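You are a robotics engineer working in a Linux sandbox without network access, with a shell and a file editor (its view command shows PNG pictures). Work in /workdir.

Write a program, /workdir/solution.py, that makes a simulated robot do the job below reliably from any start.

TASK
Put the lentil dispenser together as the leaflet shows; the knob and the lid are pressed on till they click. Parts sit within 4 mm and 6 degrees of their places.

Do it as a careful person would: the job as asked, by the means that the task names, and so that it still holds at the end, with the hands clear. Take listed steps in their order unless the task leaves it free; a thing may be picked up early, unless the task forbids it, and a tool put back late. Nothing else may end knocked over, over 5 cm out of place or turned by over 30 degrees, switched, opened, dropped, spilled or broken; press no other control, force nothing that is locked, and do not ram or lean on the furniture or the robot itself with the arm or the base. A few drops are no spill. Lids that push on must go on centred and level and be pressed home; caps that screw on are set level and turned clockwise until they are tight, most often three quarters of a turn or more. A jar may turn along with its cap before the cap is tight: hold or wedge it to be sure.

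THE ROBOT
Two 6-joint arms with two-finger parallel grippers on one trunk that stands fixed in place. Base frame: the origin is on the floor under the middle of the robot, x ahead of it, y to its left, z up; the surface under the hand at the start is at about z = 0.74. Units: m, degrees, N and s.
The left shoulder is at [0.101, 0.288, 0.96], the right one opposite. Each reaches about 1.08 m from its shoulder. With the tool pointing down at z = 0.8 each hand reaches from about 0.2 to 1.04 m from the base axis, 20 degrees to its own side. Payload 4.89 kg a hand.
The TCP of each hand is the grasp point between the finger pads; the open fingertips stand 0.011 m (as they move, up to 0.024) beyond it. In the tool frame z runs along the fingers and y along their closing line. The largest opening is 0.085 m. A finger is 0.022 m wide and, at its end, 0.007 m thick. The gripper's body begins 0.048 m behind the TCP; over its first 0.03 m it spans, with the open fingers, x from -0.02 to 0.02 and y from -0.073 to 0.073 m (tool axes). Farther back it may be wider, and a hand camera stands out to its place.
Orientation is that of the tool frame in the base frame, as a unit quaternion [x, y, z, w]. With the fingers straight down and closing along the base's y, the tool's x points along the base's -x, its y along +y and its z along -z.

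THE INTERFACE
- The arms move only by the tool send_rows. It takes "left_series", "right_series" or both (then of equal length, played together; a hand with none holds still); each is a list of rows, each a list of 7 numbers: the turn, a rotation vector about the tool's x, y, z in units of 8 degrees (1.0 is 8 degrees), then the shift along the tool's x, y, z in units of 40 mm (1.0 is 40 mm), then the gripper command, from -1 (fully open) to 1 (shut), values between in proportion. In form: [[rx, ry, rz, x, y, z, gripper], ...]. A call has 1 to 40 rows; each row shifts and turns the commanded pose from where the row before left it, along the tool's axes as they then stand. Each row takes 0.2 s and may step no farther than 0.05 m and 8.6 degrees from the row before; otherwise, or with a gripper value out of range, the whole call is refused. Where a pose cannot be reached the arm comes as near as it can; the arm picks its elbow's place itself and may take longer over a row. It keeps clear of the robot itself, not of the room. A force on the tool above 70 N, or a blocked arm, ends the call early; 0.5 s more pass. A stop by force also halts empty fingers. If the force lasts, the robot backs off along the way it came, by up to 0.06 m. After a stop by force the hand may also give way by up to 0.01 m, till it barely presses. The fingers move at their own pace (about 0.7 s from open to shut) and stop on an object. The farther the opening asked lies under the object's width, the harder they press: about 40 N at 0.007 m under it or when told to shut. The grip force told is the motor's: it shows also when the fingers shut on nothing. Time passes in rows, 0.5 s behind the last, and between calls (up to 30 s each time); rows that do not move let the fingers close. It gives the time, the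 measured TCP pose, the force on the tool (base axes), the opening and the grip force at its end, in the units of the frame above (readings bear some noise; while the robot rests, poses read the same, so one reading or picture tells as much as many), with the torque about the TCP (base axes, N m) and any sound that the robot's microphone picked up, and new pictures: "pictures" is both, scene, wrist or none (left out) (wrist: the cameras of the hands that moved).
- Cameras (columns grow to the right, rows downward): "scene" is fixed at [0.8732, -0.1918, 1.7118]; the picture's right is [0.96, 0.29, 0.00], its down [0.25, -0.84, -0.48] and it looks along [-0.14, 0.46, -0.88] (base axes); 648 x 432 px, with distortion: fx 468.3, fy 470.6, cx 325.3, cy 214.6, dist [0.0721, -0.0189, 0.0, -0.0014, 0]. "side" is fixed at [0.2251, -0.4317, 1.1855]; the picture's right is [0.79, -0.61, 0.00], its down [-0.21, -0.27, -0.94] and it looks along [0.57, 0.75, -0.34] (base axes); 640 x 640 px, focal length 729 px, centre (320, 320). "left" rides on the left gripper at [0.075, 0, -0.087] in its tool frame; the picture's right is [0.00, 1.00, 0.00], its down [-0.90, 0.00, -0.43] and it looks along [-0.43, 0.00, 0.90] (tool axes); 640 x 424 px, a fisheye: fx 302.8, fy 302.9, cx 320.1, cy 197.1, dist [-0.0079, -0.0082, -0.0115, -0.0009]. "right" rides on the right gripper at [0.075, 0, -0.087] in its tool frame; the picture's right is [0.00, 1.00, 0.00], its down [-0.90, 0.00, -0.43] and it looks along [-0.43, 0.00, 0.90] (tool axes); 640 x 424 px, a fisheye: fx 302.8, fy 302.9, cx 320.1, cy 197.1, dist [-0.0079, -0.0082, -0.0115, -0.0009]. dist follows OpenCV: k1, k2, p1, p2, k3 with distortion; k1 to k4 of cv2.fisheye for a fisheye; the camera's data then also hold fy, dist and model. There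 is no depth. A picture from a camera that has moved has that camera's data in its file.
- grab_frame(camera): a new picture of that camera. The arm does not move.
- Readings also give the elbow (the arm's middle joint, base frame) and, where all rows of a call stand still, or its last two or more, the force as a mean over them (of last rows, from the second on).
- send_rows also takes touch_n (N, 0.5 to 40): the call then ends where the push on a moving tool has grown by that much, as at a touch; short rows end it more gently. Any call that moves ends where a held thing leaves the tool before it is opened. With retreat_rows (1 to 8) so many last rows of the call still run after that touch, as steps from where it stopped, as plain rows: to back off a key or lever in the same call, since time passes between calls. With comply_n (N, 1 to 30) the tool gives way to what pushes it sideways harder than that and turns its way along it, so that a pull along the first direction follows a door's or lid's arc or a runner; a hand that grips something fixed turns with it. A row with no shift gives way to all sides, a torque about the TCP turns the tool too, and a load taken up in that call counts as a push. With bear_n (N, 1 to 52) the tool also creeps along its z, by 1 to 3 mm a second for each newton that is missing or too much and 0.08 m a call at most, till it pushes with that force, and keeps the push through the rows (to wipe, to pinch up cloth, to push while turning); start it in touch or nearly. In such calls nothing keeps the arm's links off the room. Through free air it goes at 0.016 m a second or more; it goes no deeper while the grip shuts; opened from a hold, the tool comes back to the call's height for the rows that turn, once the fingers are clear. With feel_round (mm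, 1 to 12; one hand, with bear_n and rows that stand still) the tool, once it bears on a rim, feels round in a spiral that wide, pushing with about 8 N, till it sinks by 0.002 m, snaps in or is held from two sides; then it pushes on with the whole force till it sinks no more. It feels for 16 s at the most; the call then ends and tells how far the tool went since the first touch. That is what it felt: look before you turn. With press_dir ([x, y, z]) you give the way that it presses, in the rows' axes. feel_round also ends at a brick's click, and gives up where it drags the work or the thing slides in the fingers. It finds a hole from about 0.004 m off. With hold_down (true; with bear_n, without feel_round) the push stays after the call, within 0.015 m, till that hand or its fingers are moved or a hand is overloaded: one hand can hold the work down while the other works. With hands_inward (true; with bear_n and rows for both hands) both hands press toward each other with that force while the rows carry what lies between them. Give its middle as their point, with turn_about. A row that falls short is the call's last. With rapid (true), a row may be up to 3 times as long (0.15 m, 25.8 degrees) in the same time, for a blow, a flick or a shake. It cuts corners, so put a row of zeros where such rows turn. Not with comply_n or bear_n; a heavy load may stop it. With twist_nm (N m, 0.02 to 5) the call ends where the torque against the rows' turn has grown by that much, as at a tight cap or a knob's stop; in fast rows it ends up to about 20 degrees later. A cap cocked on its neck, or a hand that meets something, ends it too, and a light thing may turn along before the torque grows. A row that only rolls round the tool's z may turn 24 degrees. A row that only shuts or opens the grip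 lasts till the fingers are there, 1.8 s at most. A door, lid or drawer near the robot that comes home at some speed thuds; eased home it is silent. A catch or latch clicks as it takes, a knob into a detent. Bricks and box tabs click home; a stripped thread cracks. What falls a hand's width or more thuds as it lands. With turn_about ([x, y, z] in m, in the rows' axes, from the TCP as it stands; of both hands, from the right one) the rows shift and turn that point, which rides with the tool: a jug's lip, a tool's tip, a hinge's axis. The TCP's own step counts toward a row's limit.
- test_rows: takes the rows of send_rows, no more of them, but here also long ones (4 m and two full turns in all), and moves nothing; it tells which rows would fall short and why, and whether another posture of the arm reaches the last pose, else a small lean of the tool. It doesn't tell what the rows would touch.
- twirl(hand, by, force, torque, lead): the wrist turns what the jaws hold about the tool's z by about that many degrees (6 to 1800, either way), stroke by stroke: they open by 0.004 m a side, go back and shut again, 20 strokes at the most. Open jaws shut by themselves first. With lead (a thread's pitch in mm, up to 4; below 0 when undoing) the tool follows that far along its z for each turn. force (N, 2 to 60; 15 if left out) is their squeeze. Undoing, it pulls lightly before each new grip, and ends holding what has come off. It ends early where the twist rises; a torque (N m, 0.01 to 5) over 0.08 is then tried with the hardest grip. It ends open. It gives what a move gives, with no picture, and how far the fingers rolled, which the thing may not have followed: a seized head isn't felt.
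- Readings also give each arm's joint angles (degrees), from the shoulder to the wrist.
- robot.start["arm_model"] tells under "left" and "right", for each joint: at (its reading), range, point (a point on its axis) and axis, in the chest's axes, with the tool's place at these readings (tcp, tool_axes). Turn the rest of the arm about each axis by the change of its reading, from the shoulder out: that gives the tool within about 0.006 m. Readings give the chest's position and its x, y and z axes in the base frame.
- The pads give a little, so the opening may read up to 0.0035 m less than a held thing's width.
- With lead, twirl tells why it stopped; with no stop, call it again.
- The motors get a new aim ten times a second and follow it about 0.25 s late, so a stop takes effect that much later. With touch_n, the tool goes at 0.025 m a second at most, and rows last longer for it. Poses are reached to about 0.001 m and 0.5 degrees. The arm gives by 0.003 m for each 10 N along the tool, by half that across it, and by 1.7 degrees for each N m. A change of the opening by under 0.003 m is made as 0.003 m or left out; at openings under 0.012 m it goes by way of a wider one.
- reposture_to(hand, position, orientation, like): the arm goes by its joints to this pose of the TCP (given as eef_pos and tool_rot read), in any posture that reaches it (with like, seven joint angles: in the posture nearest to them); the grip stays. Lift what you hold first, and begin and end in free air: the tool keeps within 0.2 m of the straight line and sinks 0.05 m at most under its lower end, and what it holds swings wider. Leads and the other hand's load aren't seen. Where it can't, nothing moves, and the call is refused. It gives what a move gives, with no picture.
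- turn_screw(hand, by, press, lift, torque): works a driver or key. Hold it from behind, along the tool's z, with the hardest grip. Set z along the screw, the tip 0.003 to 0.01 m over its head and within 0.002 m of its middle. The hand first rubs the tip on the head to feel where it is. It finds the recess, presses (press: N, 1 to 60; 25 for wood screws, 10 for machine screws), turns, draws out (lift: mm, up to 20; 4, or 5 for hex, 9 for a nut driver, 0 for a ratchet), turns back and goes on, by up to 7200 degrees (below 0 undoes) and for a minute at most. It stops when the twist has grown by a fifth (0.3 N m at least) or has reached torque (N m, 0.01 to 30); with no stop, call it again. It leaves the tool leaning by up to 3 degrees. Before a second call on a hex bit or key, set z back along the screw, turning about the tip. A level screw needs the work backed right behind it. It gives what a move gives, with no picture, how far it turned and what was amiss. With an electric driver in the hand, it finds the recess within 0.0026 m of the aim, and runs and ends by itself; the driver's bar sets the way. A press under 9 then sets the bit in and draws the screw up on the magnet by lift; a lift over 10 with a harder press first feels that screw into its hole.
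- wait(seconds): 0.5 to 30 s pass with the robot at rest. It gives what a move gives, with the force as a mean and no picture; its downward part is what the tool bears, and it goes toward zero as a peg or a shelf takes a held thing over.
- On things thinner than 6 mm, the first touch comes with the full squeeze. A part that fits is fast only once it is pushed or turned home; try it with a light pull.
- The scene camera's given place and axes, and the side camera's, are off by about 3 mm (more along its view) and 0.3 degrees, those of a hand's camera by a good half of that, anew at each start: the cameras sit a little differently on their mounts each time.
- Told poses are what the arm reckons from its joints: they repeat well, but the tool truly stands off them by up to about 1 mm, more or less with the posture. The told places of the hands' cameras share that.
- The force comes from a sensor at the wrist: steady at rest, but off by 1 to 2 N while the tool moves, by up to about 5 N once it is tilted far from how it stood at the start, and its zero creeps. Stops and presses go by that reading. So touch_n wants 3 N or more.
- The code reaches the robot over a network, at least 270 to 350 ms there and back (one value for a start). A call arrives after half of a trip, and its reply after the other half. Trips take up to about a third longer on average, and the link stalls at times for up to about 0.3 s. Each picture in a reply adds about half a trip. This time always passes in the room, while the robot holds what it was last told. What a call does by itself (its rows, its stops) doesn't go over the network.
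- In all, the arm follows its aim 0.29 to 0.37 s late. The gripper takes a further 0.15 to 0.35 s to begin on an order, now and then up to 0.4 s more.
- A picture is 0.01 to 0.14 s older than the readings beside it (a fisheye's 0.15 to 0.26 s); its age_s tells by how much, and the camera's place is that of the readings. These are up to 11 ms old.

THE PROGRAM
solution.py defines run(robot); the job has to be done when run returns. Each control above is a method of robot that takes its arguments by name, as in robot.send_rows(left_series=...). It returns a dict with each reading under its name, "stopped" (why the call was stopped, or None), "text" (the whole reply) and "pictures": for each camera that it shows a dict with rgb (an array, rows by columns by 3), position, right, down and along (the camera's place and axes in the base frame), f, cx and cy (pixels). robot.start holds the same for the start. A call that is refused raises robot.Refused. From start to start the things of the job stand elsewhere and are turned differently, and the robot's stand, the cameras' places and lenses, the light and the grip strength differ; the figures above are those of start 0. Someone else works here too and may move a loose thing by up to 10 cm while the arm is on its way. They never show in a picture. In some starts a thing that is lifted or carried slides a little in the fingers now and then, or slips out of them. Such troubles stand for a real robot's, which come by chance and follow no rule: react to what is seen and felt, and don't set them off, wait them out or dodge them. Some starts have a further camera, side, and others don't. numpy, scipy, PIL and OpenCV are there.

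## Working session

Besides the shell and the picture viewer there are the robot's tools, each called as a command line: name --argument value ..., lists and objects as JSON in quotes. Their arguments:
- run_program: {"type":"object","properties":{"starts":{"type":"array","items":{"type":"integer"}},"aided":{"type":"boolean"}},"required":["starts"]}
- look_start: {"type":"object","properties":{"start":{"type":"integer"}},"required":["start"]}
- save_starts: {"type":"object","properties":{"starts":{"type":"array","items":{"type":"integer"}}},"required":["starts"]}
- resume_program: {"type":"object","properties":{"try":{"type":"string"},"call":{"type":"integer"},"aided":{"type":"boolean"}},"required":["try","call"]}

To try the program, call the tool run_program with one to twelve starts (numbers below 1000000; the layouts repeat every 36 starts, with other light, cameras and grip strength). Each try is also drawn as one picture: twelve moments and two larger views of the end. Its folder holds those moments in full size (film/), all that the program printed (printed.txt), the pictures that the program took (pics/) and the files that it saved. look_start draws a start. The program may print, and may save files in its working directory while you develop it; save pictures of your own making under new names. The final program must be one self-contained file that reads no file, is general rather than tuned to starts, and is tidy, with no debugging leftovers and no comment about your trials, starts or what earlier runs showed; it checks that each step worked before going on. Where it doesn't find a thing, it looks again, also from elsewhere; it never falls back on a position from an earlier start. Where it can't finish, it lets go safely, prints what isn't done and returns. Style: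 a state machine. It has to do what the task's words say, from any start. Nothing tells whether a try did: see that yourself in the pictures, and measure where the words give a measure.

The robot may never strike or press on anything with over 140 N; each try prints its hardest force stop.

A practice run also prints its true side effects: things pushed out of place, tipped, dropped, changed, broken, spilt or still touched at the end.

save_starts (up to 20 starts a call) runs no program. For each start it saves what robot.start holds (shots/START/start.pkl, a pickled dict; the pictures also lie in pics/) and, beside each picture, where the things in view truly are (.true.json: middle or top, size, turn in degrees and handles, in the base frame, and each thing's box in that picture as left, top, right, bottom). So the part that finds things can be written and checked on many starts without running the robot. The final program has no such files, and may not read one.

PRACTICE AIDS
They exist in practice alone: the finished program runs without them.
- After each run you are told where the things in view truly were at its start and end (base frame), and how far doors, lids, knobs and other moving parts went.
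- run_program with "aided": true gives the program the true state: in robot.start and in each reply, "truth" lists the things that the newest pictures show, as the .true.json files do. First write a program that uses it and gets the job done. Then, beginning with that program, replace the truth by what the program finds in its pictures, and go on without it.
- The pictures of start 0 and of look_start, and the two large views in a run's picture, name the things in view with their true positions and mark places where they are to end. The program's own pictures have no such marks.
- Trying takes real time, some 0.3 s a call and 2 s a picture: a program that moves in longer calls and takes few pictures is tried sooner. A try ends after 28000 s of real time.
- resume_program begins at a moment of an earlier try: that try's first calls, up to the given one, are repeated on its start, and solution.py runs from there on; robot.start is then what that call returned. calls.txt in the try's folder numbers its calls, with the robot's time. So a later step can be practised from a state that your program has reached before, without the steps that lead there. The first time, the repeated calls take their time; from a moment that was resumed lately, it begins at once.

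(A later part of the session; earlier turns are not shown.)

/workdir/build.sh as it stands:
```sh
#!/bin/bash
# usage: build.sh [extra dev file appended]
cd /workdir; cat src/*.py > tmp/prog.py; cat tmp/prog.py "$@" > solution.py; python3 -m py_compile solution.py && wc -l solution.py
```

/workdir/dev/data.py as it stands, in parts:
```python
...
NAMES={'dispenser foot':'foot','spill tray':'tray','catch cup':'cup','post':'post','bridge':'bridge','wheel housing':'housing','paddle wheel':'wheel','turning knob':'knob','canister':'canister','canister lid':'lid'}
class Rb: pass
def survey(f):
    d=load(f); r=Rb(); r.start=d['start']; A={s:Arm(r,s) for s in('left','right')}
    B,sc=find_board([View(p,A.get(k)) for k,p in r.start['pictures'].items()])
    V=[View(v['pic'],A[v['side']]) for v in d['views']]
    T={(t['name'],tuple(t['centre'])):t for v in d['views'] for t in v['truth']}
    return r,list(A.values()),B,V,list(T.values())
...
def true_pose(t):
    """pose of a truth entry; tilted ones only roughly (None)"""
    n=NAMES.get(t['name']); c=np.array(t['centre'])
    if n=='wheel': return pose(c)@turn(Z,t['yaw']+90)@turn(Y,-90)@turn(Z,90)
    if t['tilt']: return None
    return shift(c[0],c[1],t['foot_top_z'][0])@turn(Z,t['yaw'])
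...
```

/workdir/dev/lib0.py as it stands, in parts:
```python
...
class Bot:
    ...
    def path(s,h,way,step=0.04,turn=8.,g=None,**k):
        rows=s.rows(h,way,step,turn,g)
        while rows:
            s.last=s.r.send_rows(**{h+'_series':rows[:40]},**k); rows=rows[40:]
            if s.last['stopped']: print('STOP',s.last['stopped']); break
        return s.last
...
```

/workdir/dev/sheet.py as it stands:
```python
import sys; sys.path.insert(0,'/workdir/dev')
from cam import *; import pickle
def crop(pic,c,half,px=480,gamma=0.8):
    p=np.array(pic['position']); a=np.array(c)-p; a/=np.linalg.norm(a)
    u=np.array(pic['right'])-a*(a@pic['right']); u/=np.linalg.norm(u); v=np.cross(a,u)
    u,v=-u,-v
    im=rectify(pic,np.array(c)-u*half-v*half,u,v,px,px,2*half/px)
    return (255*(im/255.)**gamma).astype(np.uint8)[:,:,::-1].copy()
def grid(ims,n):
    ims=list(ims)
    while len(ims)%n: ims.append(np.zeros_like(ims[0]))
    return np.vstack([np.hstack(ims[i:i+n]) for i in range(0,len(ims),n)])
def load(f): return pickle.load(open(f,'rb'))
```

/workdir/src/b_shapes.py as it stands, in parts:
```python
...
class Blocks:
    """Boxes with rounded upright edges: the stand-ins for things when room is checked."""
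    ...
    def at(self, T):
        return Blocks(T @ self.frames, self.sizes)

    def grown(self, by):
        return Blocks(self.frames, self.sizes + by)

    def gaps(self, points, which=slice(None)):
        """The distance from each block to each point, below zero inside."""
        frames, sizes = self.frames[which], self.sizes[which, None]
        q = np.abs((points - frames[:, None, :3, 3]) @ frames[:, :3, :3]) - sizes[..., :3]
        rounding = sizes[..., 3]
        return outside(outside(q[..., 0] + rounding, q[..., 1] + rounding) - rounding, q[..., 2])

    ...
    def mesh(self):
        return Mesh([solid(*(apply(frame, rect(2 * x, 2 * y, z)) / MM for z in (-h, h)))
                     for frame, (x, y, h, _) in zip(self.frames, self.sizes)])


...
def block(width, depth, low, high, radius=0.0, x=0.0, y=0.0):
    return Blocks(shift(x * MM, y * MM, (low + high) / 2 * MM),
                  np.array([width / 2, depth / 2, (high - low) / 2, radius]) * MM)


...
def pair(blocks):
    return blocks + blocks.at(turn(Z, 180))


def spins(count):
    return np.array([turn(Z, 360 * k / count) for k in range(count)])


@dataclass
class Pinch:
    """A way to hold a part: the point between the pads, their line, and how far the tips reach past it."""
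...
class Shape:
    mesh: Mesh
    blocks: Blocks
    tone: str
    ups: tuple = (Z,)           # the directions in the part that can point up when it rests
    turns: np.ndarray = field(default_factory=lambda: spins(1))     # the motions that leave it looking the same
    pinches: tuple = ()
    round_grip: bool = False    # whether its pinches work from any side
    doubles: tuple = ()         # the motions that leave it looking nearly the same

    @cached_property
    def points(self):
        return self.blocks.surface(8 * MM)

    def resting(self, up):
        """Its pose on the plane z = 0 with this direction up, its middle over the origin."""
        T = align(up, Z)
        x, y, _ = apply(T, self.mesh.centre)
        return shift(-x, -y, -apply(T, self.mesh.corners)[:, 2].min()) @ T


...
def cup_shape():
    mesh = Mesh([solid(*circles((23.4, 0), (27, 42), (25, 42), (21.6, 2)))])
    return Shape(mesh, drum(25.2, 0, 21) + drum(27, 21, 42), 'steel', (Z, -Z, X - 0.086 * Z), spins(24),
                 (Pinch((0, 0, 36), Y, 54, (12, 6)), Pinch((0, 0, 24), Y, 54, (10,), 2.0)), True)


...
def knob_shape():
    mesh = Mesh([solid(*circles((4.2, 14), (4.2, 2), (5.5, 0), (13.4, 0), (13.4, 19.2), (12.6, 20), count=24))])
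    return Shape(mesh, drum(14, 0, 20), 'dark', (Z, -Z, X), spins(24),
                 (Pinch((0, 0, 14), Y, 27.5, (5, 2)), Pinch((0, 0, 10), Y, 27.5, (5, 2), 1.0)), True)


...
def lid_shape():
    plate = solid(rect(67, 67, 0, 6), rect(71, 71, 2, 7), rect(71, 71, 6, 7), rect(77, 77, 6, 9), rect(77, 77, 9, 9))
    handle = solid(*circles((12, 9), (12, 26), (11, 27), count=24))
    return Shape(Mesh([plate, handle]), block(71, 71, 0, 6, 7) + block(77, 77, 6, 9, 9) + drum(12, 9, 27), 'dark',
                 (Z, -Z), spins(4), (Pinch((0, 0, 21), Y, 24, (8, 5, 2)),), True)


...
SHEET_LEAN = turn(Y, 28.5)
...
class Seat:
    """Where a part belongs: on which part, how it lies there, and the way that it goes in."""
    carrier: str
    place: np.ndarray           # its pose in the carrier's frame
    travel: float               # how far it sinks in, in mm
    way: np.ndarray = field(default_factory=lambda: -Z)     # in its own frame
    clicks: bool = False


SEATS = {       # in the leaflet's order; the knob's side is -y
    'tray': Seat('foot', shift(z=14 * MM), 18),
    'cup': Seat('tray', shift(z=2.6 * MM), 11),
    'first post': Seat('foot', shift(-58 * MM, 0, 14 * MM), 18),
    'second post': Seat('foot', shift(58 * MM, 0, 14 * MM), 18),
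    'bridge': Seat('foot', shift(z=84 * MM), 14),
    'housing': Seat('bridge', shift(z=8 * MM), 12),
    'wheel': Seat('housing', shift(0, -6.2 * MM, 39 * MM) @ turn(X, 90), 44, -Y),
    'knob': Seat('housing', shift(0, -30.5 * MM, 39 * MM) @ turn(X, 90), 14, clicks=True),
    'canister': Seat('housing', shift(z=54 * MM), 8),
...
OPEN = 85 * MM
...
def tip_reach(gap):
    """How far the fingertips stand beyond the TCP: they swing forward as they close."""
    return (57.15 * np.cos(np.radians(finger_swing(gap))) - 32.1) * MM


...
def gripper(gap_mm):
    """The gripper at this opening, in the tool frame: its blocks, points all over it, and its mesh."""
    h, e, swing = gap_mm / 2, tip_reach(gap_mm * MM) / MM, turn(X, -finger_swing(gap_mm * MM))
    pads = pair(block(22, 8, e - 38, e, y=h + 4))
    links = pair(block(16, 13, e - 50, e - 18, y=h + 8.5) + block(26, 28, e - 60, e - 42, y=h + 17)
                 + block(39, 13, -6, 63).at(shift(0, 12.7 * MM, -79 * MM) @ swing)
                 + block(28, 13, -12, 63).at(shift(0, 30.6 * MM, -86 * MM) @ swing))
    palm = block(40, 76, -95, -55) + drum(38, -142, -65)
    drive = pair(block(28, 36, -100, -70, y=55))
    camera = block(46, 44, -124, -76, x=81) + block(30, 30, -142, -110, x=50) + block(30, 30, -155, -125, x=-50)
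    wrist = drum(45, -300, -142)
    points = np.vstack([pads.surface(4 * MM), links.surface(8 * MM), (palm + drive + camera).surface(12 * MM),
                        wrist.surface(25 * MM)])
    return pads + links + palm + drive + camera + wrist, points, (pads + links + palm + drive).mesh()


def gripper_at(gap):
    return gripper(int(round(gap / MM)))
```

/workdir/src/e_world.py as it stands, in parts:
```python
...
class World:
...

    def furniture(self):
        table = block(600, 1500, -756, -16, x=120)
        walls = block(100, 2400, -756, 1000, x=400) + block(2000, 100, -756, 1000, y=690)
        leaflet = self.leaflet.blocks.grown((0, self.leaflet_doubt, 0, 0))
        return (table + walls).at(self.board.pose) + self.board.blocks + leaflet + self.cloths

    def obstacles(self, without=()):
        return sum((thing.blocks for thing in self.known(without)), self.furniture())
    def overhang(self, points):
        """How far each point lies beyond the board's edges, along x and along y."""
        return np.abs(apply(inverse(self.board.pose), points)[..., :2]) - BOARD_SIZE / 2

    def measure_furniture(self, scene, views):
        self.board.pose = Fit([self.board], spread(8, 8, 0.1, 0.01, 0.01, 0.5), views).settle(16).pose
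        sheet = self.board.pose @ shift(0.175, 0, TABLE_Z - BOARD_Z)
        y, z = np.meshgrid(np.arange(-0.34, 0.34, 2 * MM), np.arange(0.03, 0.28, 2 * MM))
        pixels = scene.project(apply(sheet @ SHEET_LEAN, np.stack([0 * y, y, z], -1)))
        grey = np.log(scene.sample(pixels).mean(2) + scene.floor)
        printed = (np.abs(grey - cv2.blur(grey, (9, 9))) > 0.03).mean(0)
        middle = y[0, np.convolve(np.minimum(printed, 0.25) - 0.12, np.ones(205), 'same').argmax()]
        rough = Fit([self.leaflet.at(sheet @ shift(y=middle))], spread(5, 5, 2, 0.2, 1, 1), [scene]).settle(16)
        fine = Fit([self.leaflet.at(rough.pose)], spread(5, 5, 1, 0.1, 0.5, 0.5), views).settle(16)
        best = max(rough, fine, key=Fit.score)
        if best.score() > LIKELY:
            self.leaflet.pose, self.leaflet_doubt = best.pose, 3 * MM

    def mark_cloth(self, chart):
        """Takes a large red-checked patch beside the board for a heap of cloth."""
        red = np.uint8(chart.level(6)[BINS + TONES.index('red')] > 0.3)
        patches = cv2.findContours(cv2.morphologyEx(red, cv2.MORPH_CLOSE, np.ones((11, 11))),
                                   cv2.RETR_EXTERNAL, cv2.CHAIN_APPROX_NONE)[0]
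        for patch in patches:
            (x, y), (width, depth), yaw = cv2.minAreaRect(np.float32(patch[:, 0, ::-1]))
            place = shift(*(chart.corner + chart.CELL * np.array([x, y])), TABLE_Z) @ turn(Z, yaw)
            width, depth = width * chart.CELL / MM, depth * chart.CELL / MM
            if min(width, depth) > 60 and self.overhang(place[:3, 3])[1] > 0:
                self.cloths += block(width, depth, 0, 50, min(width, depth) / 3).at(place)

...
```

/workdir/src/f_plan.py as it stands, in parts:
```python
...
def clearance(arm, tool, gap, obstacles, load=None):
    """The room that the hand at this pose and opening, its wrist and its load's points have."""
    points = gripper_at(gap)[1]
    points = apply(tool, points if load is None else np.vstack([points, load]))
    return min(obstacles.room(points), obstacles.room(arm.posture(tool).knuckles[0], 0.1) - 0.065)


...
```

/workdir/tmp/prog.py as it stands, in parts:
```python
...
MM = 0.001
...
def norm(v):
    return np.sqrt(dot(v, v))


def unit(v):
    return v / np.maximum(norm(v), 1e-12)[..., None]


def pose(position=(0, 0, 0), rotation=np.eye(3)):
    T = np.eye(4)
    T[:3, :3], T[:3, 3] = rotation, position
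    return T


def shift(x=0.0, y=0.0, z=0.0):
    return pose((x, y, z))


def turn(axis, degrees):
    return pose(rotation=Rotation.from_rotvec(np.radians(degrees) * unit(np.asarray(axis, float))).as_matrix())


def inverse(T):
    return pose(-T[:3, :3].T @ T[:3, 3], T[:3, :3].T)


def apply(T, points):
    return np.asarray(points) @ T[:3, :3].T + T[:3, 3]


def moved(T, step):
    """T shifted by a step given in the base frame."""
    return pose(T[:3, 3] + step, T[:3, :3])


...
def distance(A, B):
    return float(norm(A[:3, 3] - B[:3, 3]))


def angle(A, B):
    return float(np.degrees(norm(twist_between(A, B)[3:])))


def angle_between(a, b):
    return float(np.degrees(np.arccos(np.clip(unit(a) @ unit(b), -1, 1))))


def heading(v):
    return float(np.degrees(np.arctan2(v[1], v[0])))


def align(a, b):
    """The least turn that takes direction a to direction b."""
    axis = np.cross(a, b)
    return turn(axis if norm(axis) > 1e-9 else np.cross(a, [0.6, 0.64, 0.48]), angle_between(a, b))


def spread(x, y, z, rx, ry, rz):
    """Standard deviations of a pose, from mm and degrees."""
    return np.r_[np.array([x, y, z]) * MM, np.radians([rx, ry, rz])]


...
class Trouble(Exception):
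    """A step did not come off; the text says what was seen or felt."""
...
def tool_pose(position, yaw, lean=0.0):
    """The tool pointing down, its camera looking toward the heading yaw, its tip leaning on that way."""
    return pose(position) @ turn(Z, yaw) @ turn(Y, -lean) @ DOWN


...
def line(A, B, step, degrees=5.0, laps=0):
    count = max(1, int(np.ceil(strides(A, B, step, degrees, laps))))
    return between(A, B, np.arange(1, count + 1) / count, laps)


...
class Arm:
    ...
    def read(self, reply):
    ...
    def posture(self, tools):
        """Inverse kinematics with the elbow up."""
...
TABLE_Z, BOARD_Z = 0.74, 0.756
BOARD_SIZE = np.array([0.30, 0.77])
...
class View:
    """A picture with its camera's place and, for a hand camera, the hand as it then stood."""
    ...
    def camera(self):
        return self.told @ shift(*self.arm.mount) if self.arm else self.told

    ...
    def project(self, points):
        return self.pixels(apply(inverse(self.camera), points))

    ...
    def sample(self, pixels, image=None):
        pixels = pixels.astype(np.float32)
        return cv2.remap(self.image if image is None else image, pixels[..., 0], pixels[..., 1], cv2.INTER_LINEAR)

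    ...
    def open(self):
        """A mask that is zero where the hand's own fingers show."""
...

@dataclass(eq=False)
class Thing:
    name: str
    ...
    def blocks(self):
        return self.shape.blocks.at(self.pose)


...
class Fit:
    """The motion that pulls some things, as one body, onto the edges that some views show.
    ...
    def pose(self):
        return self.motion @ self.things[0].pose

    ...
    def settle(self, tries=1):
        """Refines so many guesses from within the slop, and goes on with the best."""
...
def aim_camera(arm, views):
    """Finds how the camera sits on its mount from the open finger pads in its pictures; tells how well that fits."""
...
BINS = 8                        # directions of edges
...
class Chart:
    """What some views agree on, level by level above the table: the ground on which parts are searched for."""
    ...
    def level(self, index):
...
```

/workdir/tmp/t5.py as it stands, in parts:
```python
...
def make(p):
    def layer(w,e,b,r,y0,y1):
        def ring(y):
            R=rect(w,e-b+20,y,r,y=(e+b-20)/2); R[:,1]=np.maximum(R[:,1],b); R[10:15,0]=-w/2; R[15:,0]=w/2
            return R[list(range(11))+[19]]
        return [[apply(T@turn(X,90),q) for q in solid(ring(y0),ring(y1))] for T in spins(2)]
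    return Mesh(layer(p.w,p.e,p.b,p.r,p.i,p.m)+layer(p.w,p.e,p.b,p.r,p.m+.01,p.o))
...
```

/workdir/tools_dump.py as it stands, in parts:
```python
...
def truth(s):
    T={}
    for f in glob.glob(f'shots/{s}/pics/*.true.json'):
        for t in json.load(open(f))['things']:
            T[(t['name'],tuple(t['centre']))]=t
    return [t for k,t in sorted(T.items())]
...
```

```bash
cd /workdir && cat > tmp/t6.py <<'E'
import sys; sys.path[:0]=['/workdir/dev']
from data import *
ims=[]
for f in ['014_start40','014_start48','014_start65','014_start44']:
    r,A,B,V,T=survey(f'runs/{f}/survey.pkl')
    b=[t for t in T if 'board' in t['name']][0]; l=[t for t in T if 'leaflet' in t['name']][0]
    scene=View(r.start['pictures']['scene']); print(np.array(l['centre'])-b['centre'],scene.camera[:3,3])
    sheet = shift(*b['centre'][:2],TABLE_Z) @ shift(0.175, 0, 0)
    y, z = np.meshgrid(np.arange(-0.34, 0.34, 2 * MM), np.arange(0.03, 0.28, 2 * MM))
    pixels = scene.project(apply(sheet @ SHEET_LEAN, np.stack([0 * y, y, z], -1)))
    rgb=scene.sample(pixels); grey = np.log(rgb.mean(2) + scene.floor)
    m=(np.abs(grey - cv2.blur(grey, (9, 9))) > 0.03)
    ch=Chart(V[:3],B); red=ch.level(6)[BINS+1][:125*2:2,:340*2:2]; red=cv2.copyMakeBorder(red,0,0,0,340-red.shape[1],0)
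    ims.append(np.vstack([rgb[:,:,::-1].astype(np.uint8),np.dstack([m*255]*3).astype(np.uint8),np.dstack([np.clip(red*255,0,255)]*3).astype(np.uint8)]))
cv2.imwrite('/workdir/tmp/a.png',grid(ims,4))
E
python3 tmp/t6.py
```

```text
[ 0.271 -0.01   0.115] [ 0.9625 -0.3917  1.479 ]
[ 0.28  -0.049  0.115] [ 0.9159 -0.467   1.4416]
[ 0.267 -0.02   0.115] [ 0.9188 -0.3674  1.5209]
[ 0.269 -0.039  0.115] [ 0.9522 -0.4086  1.5513]
```

View /workdir/tmp/a.png

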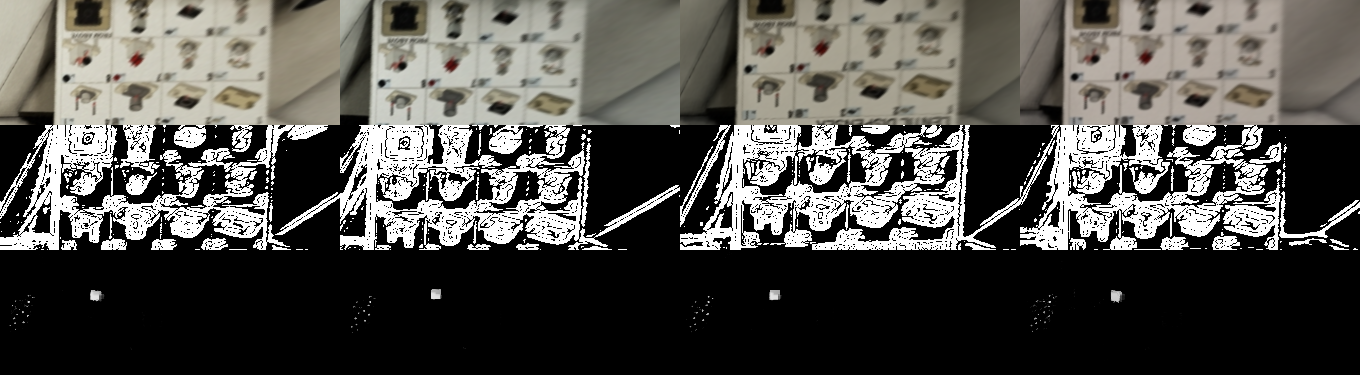

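```bash
cd /workdir && python3 - <<'E'
s=open('src/e_world.py').read()
a=s.index("        printed = (np.abs"); b=s.index("        rough = Fit(")
s=s[:a]+'''        paper = np.percentile(grey, 75, axis=0)
        printed = np.minimum((cv2.dilate(grey, np.ones((9, 9))) - grey > 0.3).mean(0), 0.15)
        sides = np.r_[-np.ones(6), np.ones(6), np.zeros(198), np.ones(6), -np.ones(6)]
        evidence = np.convolve(paper, sides, 'valid') + 0.2 * np.convolve(printed, np.ones(len(sides)), 'valid')
        middle = y[0, evidence.argmax() + len(sides) // 2]
'''+s[b:]
s=s.replace("TONES.index('red')] > 0.3)","TONES.index('red')] > 0.03)").replace("np.ones((11, 11))","np.ones((15, 15))")
open('src/e_world.py','w').write(s)
E
./build.sh; cat > tmp/t6.py <<'E'
import sys; sys.path[:0]=['/workdir/dev']
from data import *
for f in sorted(glob.glob('/workdir/runs/01[34]*/survey.pkl')):
    r,A,B,V,T=survey(f)
    for a in A: aim_camera(a,[v for v in V if v.arm is a][:1])
    W=World(B); W.measure_furniture(View(r.start['pictures']['scene']),V[3:]); W.mark_cloth(Chart(V,W.board.pose))
    l=[t for t in T if 'leaflet' in t['name']][0]; n=[t for t in T if 'napk' in t['name']][0]; c=np.array(n['corners'])
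    print(f[14:26],W.leaflet_doubt,((W.leaflet.pose[:2,3]-l['centre'][:2])*1e3).round(),(W.cloths.sizes[:,:2]*2).round(2),(W.cloths.frames[:,:2,3]).round(2),n['centre'][:2],(W.cloths.gaps(c+[0,0,.01])*1e3).round())
E
python3 tmp/t6.py
```

```text
1188 solution.py
013_start0/s 0.003 [-102.   -4.] [[0.12 0.18]] [[ 0.81 -0.18]] [0.82, -0.192] [[43. 54. -6. -0.]]
013_start15/ 0.003 [-97.   0.] [[0.11 0.2 ]] [[ 0.82 -0.18]] [0.82, -0.192] [[36. 41. -8. -3.]]
013_start17/ 0.003 [-98.  -7.] [[0.11 0.19]] [[ 0.86 -0.17]] [0.87, -0.192] [[57. 48. -6. -1.]]
013_start26/ 0.003 [-99.   7.] [[0.12 0.2 ]] [[ 0.81 -0.18]] [0.82, -0.192] [[ 39.  42. -10.  -5.]]
014_start40/ 0.003 [-96. -12.] [[0.11 0.21]] [[ 0.86 -0.18]] [0.87, -0.192] [[ 28.  40. -11. -10.]]
014_start44/ 0.003 [-97.  -2.] [[0.14 0.19]] [[ 0.91 -0.17]] [0.92, -0.192] [[ 54.  50. -11.   0.]]
014_start48/ 0.003 [-113.  -26.] [[0.11 0.21]] [[ 0.81 -0.18]] [0.82, -0.192] [[ 28.  41. -12. -11.]]
014_start56/ 0.003 [-94.   4.] [[0.11 0.18]] [[ 0.81 -0.17]] [0.82, -0.192] [[49. 57. -8. -1.]]
014_start57/ 0.003 [-94.   1.] [[0.12 0.21]] [[ 0.81 -0.08]] [0.82, -0.092] [[ 44.  44. -14. -11.]]
014_start60/ 0.003 [-102.    1.] [[0.12 0.2 ]] [[ 0.82 -0.18]] [0.82, -0.192] [[43. 40. -9. -2.]]
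014_start65/ 0.003 [-105.   -1.] [[0.12 0.2 ]] [[ 0.82 -0.18]] [0.82, -0.192] [[39. 39. -7. -2.]]
014_start71/ 0.003 [-98. -10.] [[0.13 0.18]] [[ 0.91 -0.17]] [0.92, -0.192] [[ 60.  56. -12.   1.]]
```

```bash
cd /workdir
python3 - <<'E'
s=open('src/e_world.py').read()
s=s.replace("spread(5, 5, 1, 0.1, 0.5, 0.5), views).settle(16)","spread(7, 14, 1, 0.1, 0.5, 0.5), views).settle(60)").replace("best.pose, 3 * MM","best.pose, 5 * MM")
s=s.replace('''    def furniture(self):
        table = block(600, 1500, -756, -16, x=120)
        walls = block(100, 2400, -756, 1000, x=400) + block(2000, 100, -756, 1000, y=690)
        leaflet = self.leaflet.blocks.grown((0, self.leaflet_doubt, 0, 0))
        return (table + walls).at(self.board.pose) + self.board.blocks + leaflet + self.cloths
''','''    def furniture(self):
        """The table and the board come first among its blocks."""
        table = block(600, 1500, -756, -16, x=120).at(self.board.pose)
        walls = (block(100, 2400, -756, 1000, x=400) + block(2000, 100, -756, 1000, y=690)).at(self.board.pose)
        leaflet = self.leaflet.blocks.grown((0, self.leaflet_doubt, 0, 0))
        return table + self.board.blocks + walls + leaflet + self.cloths
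''')
open('src/e_world.py','w').write(s)
s=open('src/b_shapes.py').read()
s=s.replace("    round_grip: bool = False    # whether its pinches work from any side\n","")
s=s.replace("Pinch((0, 0, 24), Y, 54, (10,), 2.0)), True)","Pinch((0, 0, 24), Y, 52, (10,), 2.0)))")
s=s.replace("(Pinch((0, 0, 14), Y, 27.5, (5, 2)), Pinch((0, 0, 10), Y, 27.5, (5, 2), 1.0)), True)","(Pinch((0, 0, 15), Y, 27.5, (5, 2)), Pinch((0, 0, 5), Y, 27.5, (5, 2), 1.0)))")
s=s.replace("(Z, -Z), spins(4), (Pinch((0, 0, 21), Y, 24, (8, 5, 2)),), True)","(Z, -Z), spins(4), tuple(Pinch((0, 0, 21), T[:3, 1], 24, (8, 4)) for T in spins(16)[:4]))")
s=s.replace("@dataclass\nclass Shape:","@dataclass(eq=False)\nclass Shape:")
s=s.replace("way: np.ndarray = field(default_factory=lambda: -Z)     # in its own frame","way: tuple = (0, 0, -1)     # in the carrier's frame")
s=s.replace("turn(X, 90), 44, -Y)","turn(X, 90), 44)").replace("turn(X, 90), 14, clicks=True)","turn(X, 90), 14, (0, 1, 0), clicks=True)")
s=s.replace("    pads = pair(block(22, 8, e - 38, e, y=h + 4))","    pads = pair(block(22, 38, h, h + 7.5, 4, y=e - 19).at(turn(X, 90)))")
open('src/b_shapes.py','w').write(s)
s=open('src/f_plan.py').read()
s+='''

BACK_OFF = 70 * MM              # from where a hand looks before it closes in
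HOVER = 12 * MM                 # how far before its seat's rim a part waits


@dataclass(eq=False)
class Grasp:
    tool: np.ndarray            # in the part's frame
    width: float
    cost: float

    @property
    def openings(self):
        return [min(OPEN, self.width + extra * MM) for extra in (24, 14, 8)]


@lru_cache(maxsize=None)
def grasps(shape):
    """All ways to take a part, but for those that its likeness when turned gives."""
    found = []
    for pinch in shape.pinches:
        level = align(Y, pinch.line) if abs(pinch.line[2]) > 0.5 else turn(Z, heading(pinch.line) - 90)
        for tilt, depth, flip in product(range(0, 360, 15), pinch.depths, (0, 180)):
            width = pinch.width * MM
            tool = pose(np.multiply(pinch.point, MM)) @ level @ turn(Y, tilt) @ turn(Z, flip)
            grasp = Grasp(tool @ shift(z=depth * MM - tip_reach(width)), width,
                          pinch.cost + 0.3 * pinch.depths.index(depth))
            points = gripper_at(grasp.openings[-1])[1]
            if all(shape.blocks.room(apply(grasp.tool @ shift(z=-back * MM), points)) > 1.5 * MM
                   for back in (0, 8, 16, 28, 44)):
                found.append(grasp)
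    return found


@dataclass
class Hold:
    """How a hand holds a part at one place."""
    cost: float
    turn: np.ndarray            # which of the part's like poses the grasp refers to
    tool: np.ndarray
    opening: float


class Station:
    """The holds that an arm can have on a part in a given pose; entry is the shift from where the part comes or goes."""

    def __init__(self, arm, thing, obstacles, entry=30 * MM * Z, best_lean=0.0):
        self.arm, self.thing, self.obstacles, self.entry = arm, thing, obstacles, entry
        self.upstanding = Blocks(obstacles.frames[2:], obstacles.sizes[2:])
        self.grasps, self.holds = grasps(thing.shape), {}
        self.tools = thing.pose @ thing.shape.turns @ np.array([grasp.tool for grasp in self.grasps])[:, None]
        postures = [arm.posture(T) for T in (self.tools, self.tools @ shift(z=-BACK_OFF), pose(entry) @ self.tools)]
        slack = np.min([posture.slack for posture in postures], axis=0).reshape(self.tools.shape[:2])
        lean = np.degrees(np.arccos(np.clip(-self.tools[..., 2, 2], -1, 1)))
        askew = np.degrees(np.abs(self.tools[..., 2, 1]))
        costs = (((lean - best_lean) / 20) ** 2 + (askew / 15) ** 2 + (postures[0].roll.reshape(lean.shape) / 150) ** 4
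                 + np.clip(1 - slack / 0.025, 0, 1))
        self.costs = np.where(slack > 6 * MM, costs, np.inf)

    def hold(self, index):
        """The best hold with that grasp, or None."""
        if index not in self.holds:
            best = None
            for k in np.argsort(self.costs[index]):
                if self.costs[index, k] >= (best.cost if best else np.inf):
                    break
                fit = self.opening(self.grasps[index], self.tools[index, k])
                if fit and (best is None or self.costs[index, k] + fit[0] < best.cost):
                    best = Hold(self.costs[index, k] + fit[0], self.thing.shape.turns[k], self.tools[index, k], fit[1])
            self.holds[index] = best
        return self.holds[index]

    def opening(self, grasp, tool):
        """A cost for how tight it gets round the hand, and the best opening for it; None if there is no room."""
        shut = [tool, moved(tool, self.entry / 2), moved(tool, self.entry)]
        if any(clearance(self.arm, T, grasp.width, self.obstacles) < 1.2 * MM for T in shut):
            return None
        options = []
        for rank, opening in enumerate(grasp.openings):
            way = [tool @ shift(z=-back) for back in (0, 0.015, 0.04, BACK_OFF)]
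            if all(clearance(self.arm, T, opening, self.obstacles) > 1.2 * MM for T in way):
                room = min(clearance(self.arm, T, opening, self.upstanding) for T in way)
                options.append((0.4 * rank + 3 * max(0.0, 1 - room / (8 * MM)), opening))
                if room > 8 * MM:
                    break
        return min(options, default=None)


@dataclass
class Move:
    """Taking a part from one place to another."""
    arm: Arm
    grasp: Grasp
    pick: Hold
    put: Hold
    goal: Thing
    cost: float


def transfer(start, end):
    """The best move between two stations of one arm, or None."""
    bounds = start.costs.min(1) + end.costs.min(1) + [grasp.cost for grasp in start.grasps]
    best = None
    for index in np.argsort(bounds):
        if bounds[index] >= (best.cost - 0.5 if best else np.inf):
            break
        pick = start.hold(index)
        put = pick and end.hold(index)
        if put:
            cost = start.grasps[index].cost + pick.cost + put.cost
            if best is None or cost < best.cost:
                best = Move(start.arm, start.grasps[index], pick, put, end.thing, cost)
    return best


def cheapest(moves):
    return min(filter(None, moves), key=lambda move: move.cost, default=None)


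def holding_pose(housing):
    """The left tool's pose when it holds the housing against the knob: from above, the camera at the back."""
    return housing @ tool_pose((0, 0, 43 * MM), -90)


def hand_blocks(tool, gap):
    return gripper_at(gap)[0].at(tool)


class Planner:
    def __init__(self, world, left, right):
        self.world, self.left, self.right = world, left, right

    def seat_station(self, thing, carrier, obstacles):
        """The station at a part's seat on a carrier in this pose."""
        seat = SEATS[thing.name]
        entry = -carrier[:3, :3] @ seat.way * (seat.travel * MM + HOVER)
        if thing.name == 'knob':
            obstacles += hand_blocks(holding_pose(carrier), 56 * MM).grown(4 * MM)
            return Station(self.right, thing.at(carrier @ seat.place), obstacles, entry, best_lean=60)
        return Station(self.left, thing.at(carrier @ seat.place), obstacles, entry)

    def next_move(self, thing):
        """The move to a part's seat, or else to a free spot from where the way is easier; tells which."""
        obstacles = self.world.obstacles([thing])
        seat = self.seat_station(thing, self.world.parts[SEATS[thing.name].carrier].pose, obstacles)
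        starts = {arm: Station(arm, thing, obstacles) for arm in (self.left, self.right)}
        direct = transfer(starts[seat.arm], seat)
        if direct and direct.cost < 9:
            return direct, True
        upright = angle_between(thing.pose[:3, 2], Z) < 50
        for up in sorted(thing.shape.ups, key=lambda up: -unit(up)[2]):
            if upright and up[2] < 0.9:
                break
            moves = []
            for spot in self.free_spots(thing, up, obstacles):
                stations = {arm: Station(arm, spot, obstacles) for arm in starts}
                move = cheapest(transfer(starts[arm], stations[arm]) for arm in starts)
                onward = move and up[2] > 0.9 and transfer(stations[seat.arm], seat)
                if move and (onward or up[2] < 0.9):
                    move.cost += onward.cost if onward else 0
                    moves.append(move)
                if len(moves) >= 6:
                    break
            move = cheapest(moves)
            if move and not (direct and direct.cost < move.cost + 2):
                return move, False
        return direct, True

    def free_spots(self, thing, up, obstacles):
        """A part laid, turned various ways, on the roomiest spots of the board that both arms reach well."""
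        board, rest = self.world.board.pose, thing.shape.resting(up)
        radius = norm(apply(rest, thing.shape.mesh.corners)[:, :2]).max()
        xs, ys = (np.arange(radius + 0.02 - half, half - radius - 0.02, 0.01) for half in BOARD_SIZE / 2)
        points = apply(board, np.array(list(product(xs, ys, [0.01]))))
        room = obstacles.gaps(points, slice(2, None)).min(0) - radius
        far = np.maximum(*(norm((points - arm.base)[:, :2]) for arm in (self.left, self.right)))
        merit = np.where(room > 0.01, np.minimum(room, 0.07) - 0.3 * np.maximum(far - 0.85, 0), -np.inf)
        turns = rest @ thing.shape.turns @ inverse(rest)
        for _ in range(6):
            point = points[merit.argmax()]
            if merit.max() == -np.inf:
                return
            merit[norm(points - point) < 0.06] = -np.inf
            for yaw in range(0, 360 // sum(turns[:, 2, 2] > 0.999), 45):
                yield thing.at(shift(*point[:2], BOARD_Z) @ turn(Z, yaw) @ rest)

    def foot_place(self):
        """The nearest pose of the foot in which both hands can do all steps, and the move there if one is needed."""
        foot = self.world.parts['foot']
        obstacles = self.world.obstacles([foot])
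        start = Station(self.left, foot, obstacles)
        steps = np.arange(-0.16, 0.161, 0.02)
        options = sorted(product(steps, steps, range(-90, 90, 10)),
                         key=lambda option: np.hypot(option[0] / 0.05, option[1] / 0.05) + abs(option[2]) / 30)
        for wanted in (4.0, 9.0):
            for x, y, yaw in options:
                place = moved(foot.pose @ turn(Z, yaw), (x, y, 0))
                if place[:3, 1] @ (place[:3, 3] - self.right.base) < 0:
                    place = place @ turn(Z, 180)
                stays = abs(x) + abs(y) + abs(yaw) < 1e-6
                if self.within_reach(place) and (stays or self.fits(foot.at(place), obstacles)) and self.workable(place, wanted):
                    move = None if stays else transfer(start, Station(self.left, foot.at(place), obstacles))
                    if stays or move:
                        return place, move
        raise Trouble('there is no place for the foot where both hands can work')

    def within_reach(self, place):
        knob = place @ tool_pose((0, -0.03, 0.131), 90, 60)
        lid = [place @ tool_pose((0, 0, 0.31), yaw) for yaw in (0, 90, 180, 270)]
        return self.right.posture(knob).slack[0] > 0.018 and np.median(self.left.posture(lid).slack) > 0.012

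    def fits(self, foot, obstacles):
        points = apply(foot.pose, foot.shape.points)
        return self.world.overhang(points).max() < -5 * MM and obstacles.gaps(points, slice(2, None)).min() > 10 * MM

    def workable(self, place, wanted):
        """Whether, with the foot there, every part near it can be taken and every part put in at no more cost."""
        parts = {name: thing.at(thing.pose) for name, thing in self.world.parts.items()}
        parts['foot'].pose, stations = place, []
        for name, seat in SEATS.items():
            thing, carrier = parts[name], parts[seat.carrier].pose
            others = [other.blocks for other in parts.values() if other is not thing and other.pose is not None]
            obstacles = sum(others, self.world.furniture())
            stations.append((name != 'knob', self.seat_station, thing.at(thing.pose), carrier, obstacles))
            if thing.pose is not None and distance(thing.pose, place) < 0.2:
                stations.append((True, Station, self.right if name == 'knob' else self.left, thing.at(thing.pose), obstacles))
            thing.pose = carrier @ seat.place
        for _, make, *arguments in sorted(stations, key=lambda station: station[0]):
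            station = make(*arguments)
            bounds = station.costs.min(1) + [grasp.cost for grasp in station.grasps]
            holds = (station.hold(index) for index in np.argsort(bounds) if bounds[index] < wanted)
            if not any(hold and hold.cost < wanted for hold in holds):
                return False
        return True
'''
open('src/f_plan.py','w').write(s)
E
./build.sh; cat > dev/t_plan.py <<'E'
import sys; sys.path[:0]=['/workdir/dev','/workdir']
from data import *
from tools_dump import truth
def world(s):
    T=truth(s); b=[t for t in T if 'board' in t['name']][0]; W=World(shift(*b['centre'][:2],BOARD_Z)); W.leaflet_doubt=.005
    posts=['first post','second post']
    for t in T:
        n=NAMES.get(t['name'])
        if not n: continue
        th=W.parts[posts.pop(0) if n=='post' else n]; P=true_pose(t); c=np.array(t['centre'])
        if P is None:
            o=W.overhang(c); out=np.eye(3)[o.argmax()]*np.sign(c-W.board.pose[:3,3])
            R=turn(Z,t['yaw'])
            if n=='bridge':
                e=max((R[:3,0],-R[:3,0]),key=lambda e:W.overhang(c+.058*e).max()); R=turn(np.cross(Z,e),8)@R
            elif t['tilt']>=90: R=R@turn(Y,t['tilt'])
            else: R=turn(np.cross(Z,out),t['tilt'])@R
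            P=pose(c)@R@pose(-th.shape.mesh.centre)
        th.pose=P
    if s in (0,4): W.leaflet.pose=W.leaflet.pose@shift(y=-.005)
    n=[t for t in T if 'napk' in t['name']]
    if n: W.cloths=block(120,200,0,50,40).at(shift(n[0]['centre'][0]-.005,n[0]['centre'][1]+.015,TABLE_Z)@turn(Z,60))
    r=Rb(); r.start=load(f'/workdir/shots/{s}/start.pkl')
    return W,Arm(r,'left'),Arm(r,'right')
def lean(h): return round(angle_between(h.tool[:3,2],-Z))
if __name__=='__main__':
  for s in map(int,sys.argv[1:]):
    W,L,R=world(s); P=Planner(W,L,R); t0=time.time(); foot=W.parts['foot']
    try: place,move=P.foot_place()
    except Trouble as e: print(s,e,time.time()-t0); continue
    out=f'{s} foot d{distance(place,foot.pose)*1e3:.0f} a{min(angle(place,foot.pose),180-angle(place,foot.pose)):.0f} {time.time()-t0:.0f}s'; foot.pose=place
    for n in SEATS:
        th=W.parts[n]
        for k in range(5):
            t0=time.time(); m,final=P.next_move(th); t0=time.time()-t0
            if m is None: out+=f' {n}:NONE'; th.pose=W.parts[SEATS[n].carrier].pose@SEATS[n].place; break
            if not final or lean(m.pick)>(35 if n=='knob' else 10) or m.cost>4.5 or t0>5: out+=f' | {n[:4]}{"" if final else ">"}{m.arm.side[0]} {lean(m.pick)}/{lean(m.put)} c{m.cost:.0f}'+(f' {t0:.0f}s' if t0>3 else '')
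            th.pose=m.goal.pose
            if final: break
    print(out,flush=True)
E
(python3 dev/t_plan.py $(seq 0 2 35) > tmp/o0 2>&1 & python3 dev/t_plan.py $(seq 1 2 35) > tmp/o1 2>&1; wait; sort -n tmp/o0 tmp/o1)
```

```text
1423 solution.py
                  ~~~~~~~~~~~~~~~~~~~~~~~~~~~~~~~~~~~~~~^^^
                  ~~~~~~~~~~~~~~~~~~~~~~~~~~~~~~~~~~~~~~^^^
          ~~~~~^^^
          ~~~~~^^^
    T=truth(s); b=[t for t in T if 'board' in t['name']][0]; W=World(shift(*b['centre'][:2],BOARD_Z)); W.leaflet_doubt=.005
    T=truth(s); b=[t for t in T if 'board' in t['name']][0]; W=World(shift(*b['centre'][:2],BOARD_Z)); W.leaflet_doubt=.005
    W,L,R=world(s); P=Planner(W,L,R); t0=time.time(); foot=W.parts['foot']
    W,L,R=world(s); P=Planner(W,L,R); t0=time.time(); foot=W.parts['foot']
  File "/workdir/dev/t_plan.py", line 28, in <module>
  File "/workdir/dev/t_plan.py", line 28, in <module>
  File "/workdir/dev/t_plan.py", line 5, in world
  File "/workdir/dev/t_plan.py", line 5, in world
0 foot d0 a0 3s | cupl 11/45 c5 | canil 15/15 c1
IndexError: list index out of range
IndexError: list index out of range
Traceback (most recent call last):
Traceback (most recent call last):
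1 foot d0 a0 3s
3 foot d0 a0 0s | canil 15/15 c1
```

```bash
cd /workdir && python3 - <<'E'
s=open('dev/t_plan.py').read()
s=s.replace("b=[t for t in T if 'board' in t['name']][0]; W=World(shift(*b['centre'][:2],BOARD_Z))","p=[t for t in T if t['name']=='post'][0]['centre']; W=World(shift(p[0]+.075,p[1]-.135,BOARD_Z))")
open('dev/t_plan.py','w').write(s)
E
(python3 dev/t_plan.py $(seq 0 2 35) > tmp/o0 2>&1 & python3 dev/t_plan.py $(seq 1 2 35) > tmp/o1 2>&1; wait; sort -n tmp/o0 tmp/o1)
```

```text
0 foot d0 a0 3s | cupl 11/45 c5 | canil 15/15 c1
1 foot d0 a0 3s
2 foot d0 a20 0s | lidl 15/15 c1
3 foot d0 a0 0s | canil 15/15 c1
4 foot d0 a10 0s | cupl 12/45 c6 | canil 15/15 c1
5 foot d0 a0 0s
6 foot d0 a20 0s | canil 15/15 c1
7 foot d0 a10 0s | canil 15/15 c1
8 there is no place for the foot where both hands can work 4.457548141479492
9 foot d0 a10 0s
10 foot d20 a10 0s | canil 15/15 c1
11 foot d57 a0 0s
12 foot d72 a0 0s
13 foot d0 a10 0s
14 foot d0 a10 0s | canil 15/15 c1
15 foot d0 a10 0s | hous>r 45/45 c12
16 foot d0 a0 0s | canil 15/15 c1
17 foot d72 a0 0s | wheel 15/15 c1 | knob>r 45/45 c11 | knob>l 45/45 c12 | canil 15/15 c3
18 foot d0 a30 0s | canil 15/15 c1
19 foot d0 a0 0s
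20 foot d0 a20 0s
21 foot d45 a20 0s
22 foot d0 a0 0s | wheel 15/15 c2
23 foot d0 a0 0s | canil 15/15 c1
24 foot d0 a0 0s | canil 15/15 c1
25 foot d72 a10 1s | wheel 15/15 c1 | canil 15/15 c1
26 foot d0 a10 0s | canil 15/15 c1
27 foot d0 a10 0s | canil 15/15 c1
28 foot d57 a50 1s
29 foot d0 a10 0s
30 foot d45 a0 0s
31 foot d0 a30 0s | canil 15/15 c1
32 foot d0 a0 0s
33 foot d0 a10 0s
34 foot d0 a20 0s
35 foot d0 a20 0s bridge:NONE | lidl 30/30 c5
```

```bash
cd /workdir && cat dev/e6.py; tail -32 runs/009_start24/printed.txt | cut -c1-220
```

```text
def run(robot):
    b=Bot(robot)
    F=np.array([0.7005,0.3192,0.887]); f=Rz(34)[:,0]
    def tr():
        r=robot.grab_frame(camera='side')
        print('    ',[(t['name'][-7:],t['centre'],t['yaw'],t['tilt']) for t in r['truth'] if t['name'] in('wheel housing','paddle wheel','dispenser foot','turning knob')])
    R2=b.pose('right')[1]; RL=b.pose('left')[1]; z=[0,0,0,0,0,0,1.]
    for i in range(14):
        v=R2.T@f*0.0007/0.04; w=-RL.T@f*(0.0007 if i>2 else 0.001)/0.04
        b.last=robot.send_rows(right_series=[[0,0,0,*v,1.],z,z],left_series=[[0,0,0,*w,1.],z,z])
        fr=np.array(b.last['right_mean force']); fl=np.array(b.last['left_contact_force'])
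        print(i,'d=%.1f'%((F-b.pose('right')[0])@f*1e3),'FR',(Rz(-34)@fr).round(1),'FL',(Rz(-34)@fl).round(1),'L %.1f'%((b.pose('left')[0]-F)@f*1e3),b.last['stopped'],[l for l in b.last['text'].split('\n') if not l.startswith(('left','right','chest','t:'))])
        if 'click' in b.last['text']: print([k for k in b.last]); break
    tr()
    b.last=robot.send_rows(right_series=[[0,0,0,0,0,0,0.]]*2); tr()
0 d=57.5 FR [-13.9  -0.5  -0.9] FL [13.8  0.7  0.2] L 3.5 None []
1 d=56.9 FR [-15.1  -1.   -1.8] FL [15.3  1.5 -0.2] L 3.3 None ['heard: snap']
2 d=57.1 FR [-17.9  -0.6  -1.5] FL [18.2  0.7  0. ] L 2.8 None []
3 d=56.7 FR [-19.9  -1.   -1.4] FL [19.8  1.7  0. ] L 3.5 None []
4 d=57.1 FR [-21.5  -1.2  -1.4] FL [21.2  1.4 -0.3] L 3.1 None []
5 d=56.7 FR [-23.6  -1.3  -0.7] FL [23.6  1.5 -0.3] L 3.3 None []
6 d=56.5 FR [-26.4  -0.9  -0.9] FL [26.8  0.7 -0.2] L 3.3 None []
7 d=56.8 FR [-27.7  -1.   -0.5] FL [27.3  1.3 -0.7] L 2.1 None []
8 d=56.2 FR [-27.7  -0.8  -0.1] FL [27.5  0.7 -1.6] L 1.6 None []
9 d=56.0 FR [-29.5  -0.9  -0.4] FL [29.6  0.8 -0.7] L 1.7 None []
10 d=56.0 FR [-29.7  -0.9  -0.6] FL [29.4  0.7 -1.2] L 1.7 None []
11 d=54.3 FR [-28.4  -0.4   0.4] FL [28.9 -0.2 -1.8] L 0.1 None []
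12 d=54.4 FR [-29.   -0.6   0.3] FL [29.  -0.4 -1.4] L 0.1 None []
13 d=54.2 FR [-32.5  -0.2   0.8] FL [32.9 -0.5 -2.8] L 0.2 None []
     [('er foot', [0.7, 0.319, 0.772], 124.0, 0), ('housing', [0.7, 0.321, 0.881], -56.0, 2), ('e wheel', [0.696, 0.319, 0.889], -55.0, 92), ('ng knob', [0.666, 0.298, 0.888], 124.0, 92)]
     [('er foot', [0.7, 0.319, 0.772], 124.0, 0), ('housing', [0.698, 0.319, 0.881], -56.0, 1), ('e wheel', [0.691, 0.315, 0.889], -56.0, 91), ('ng knob', [0.662, 0.295, 0.888], 124.0, 91)]
```

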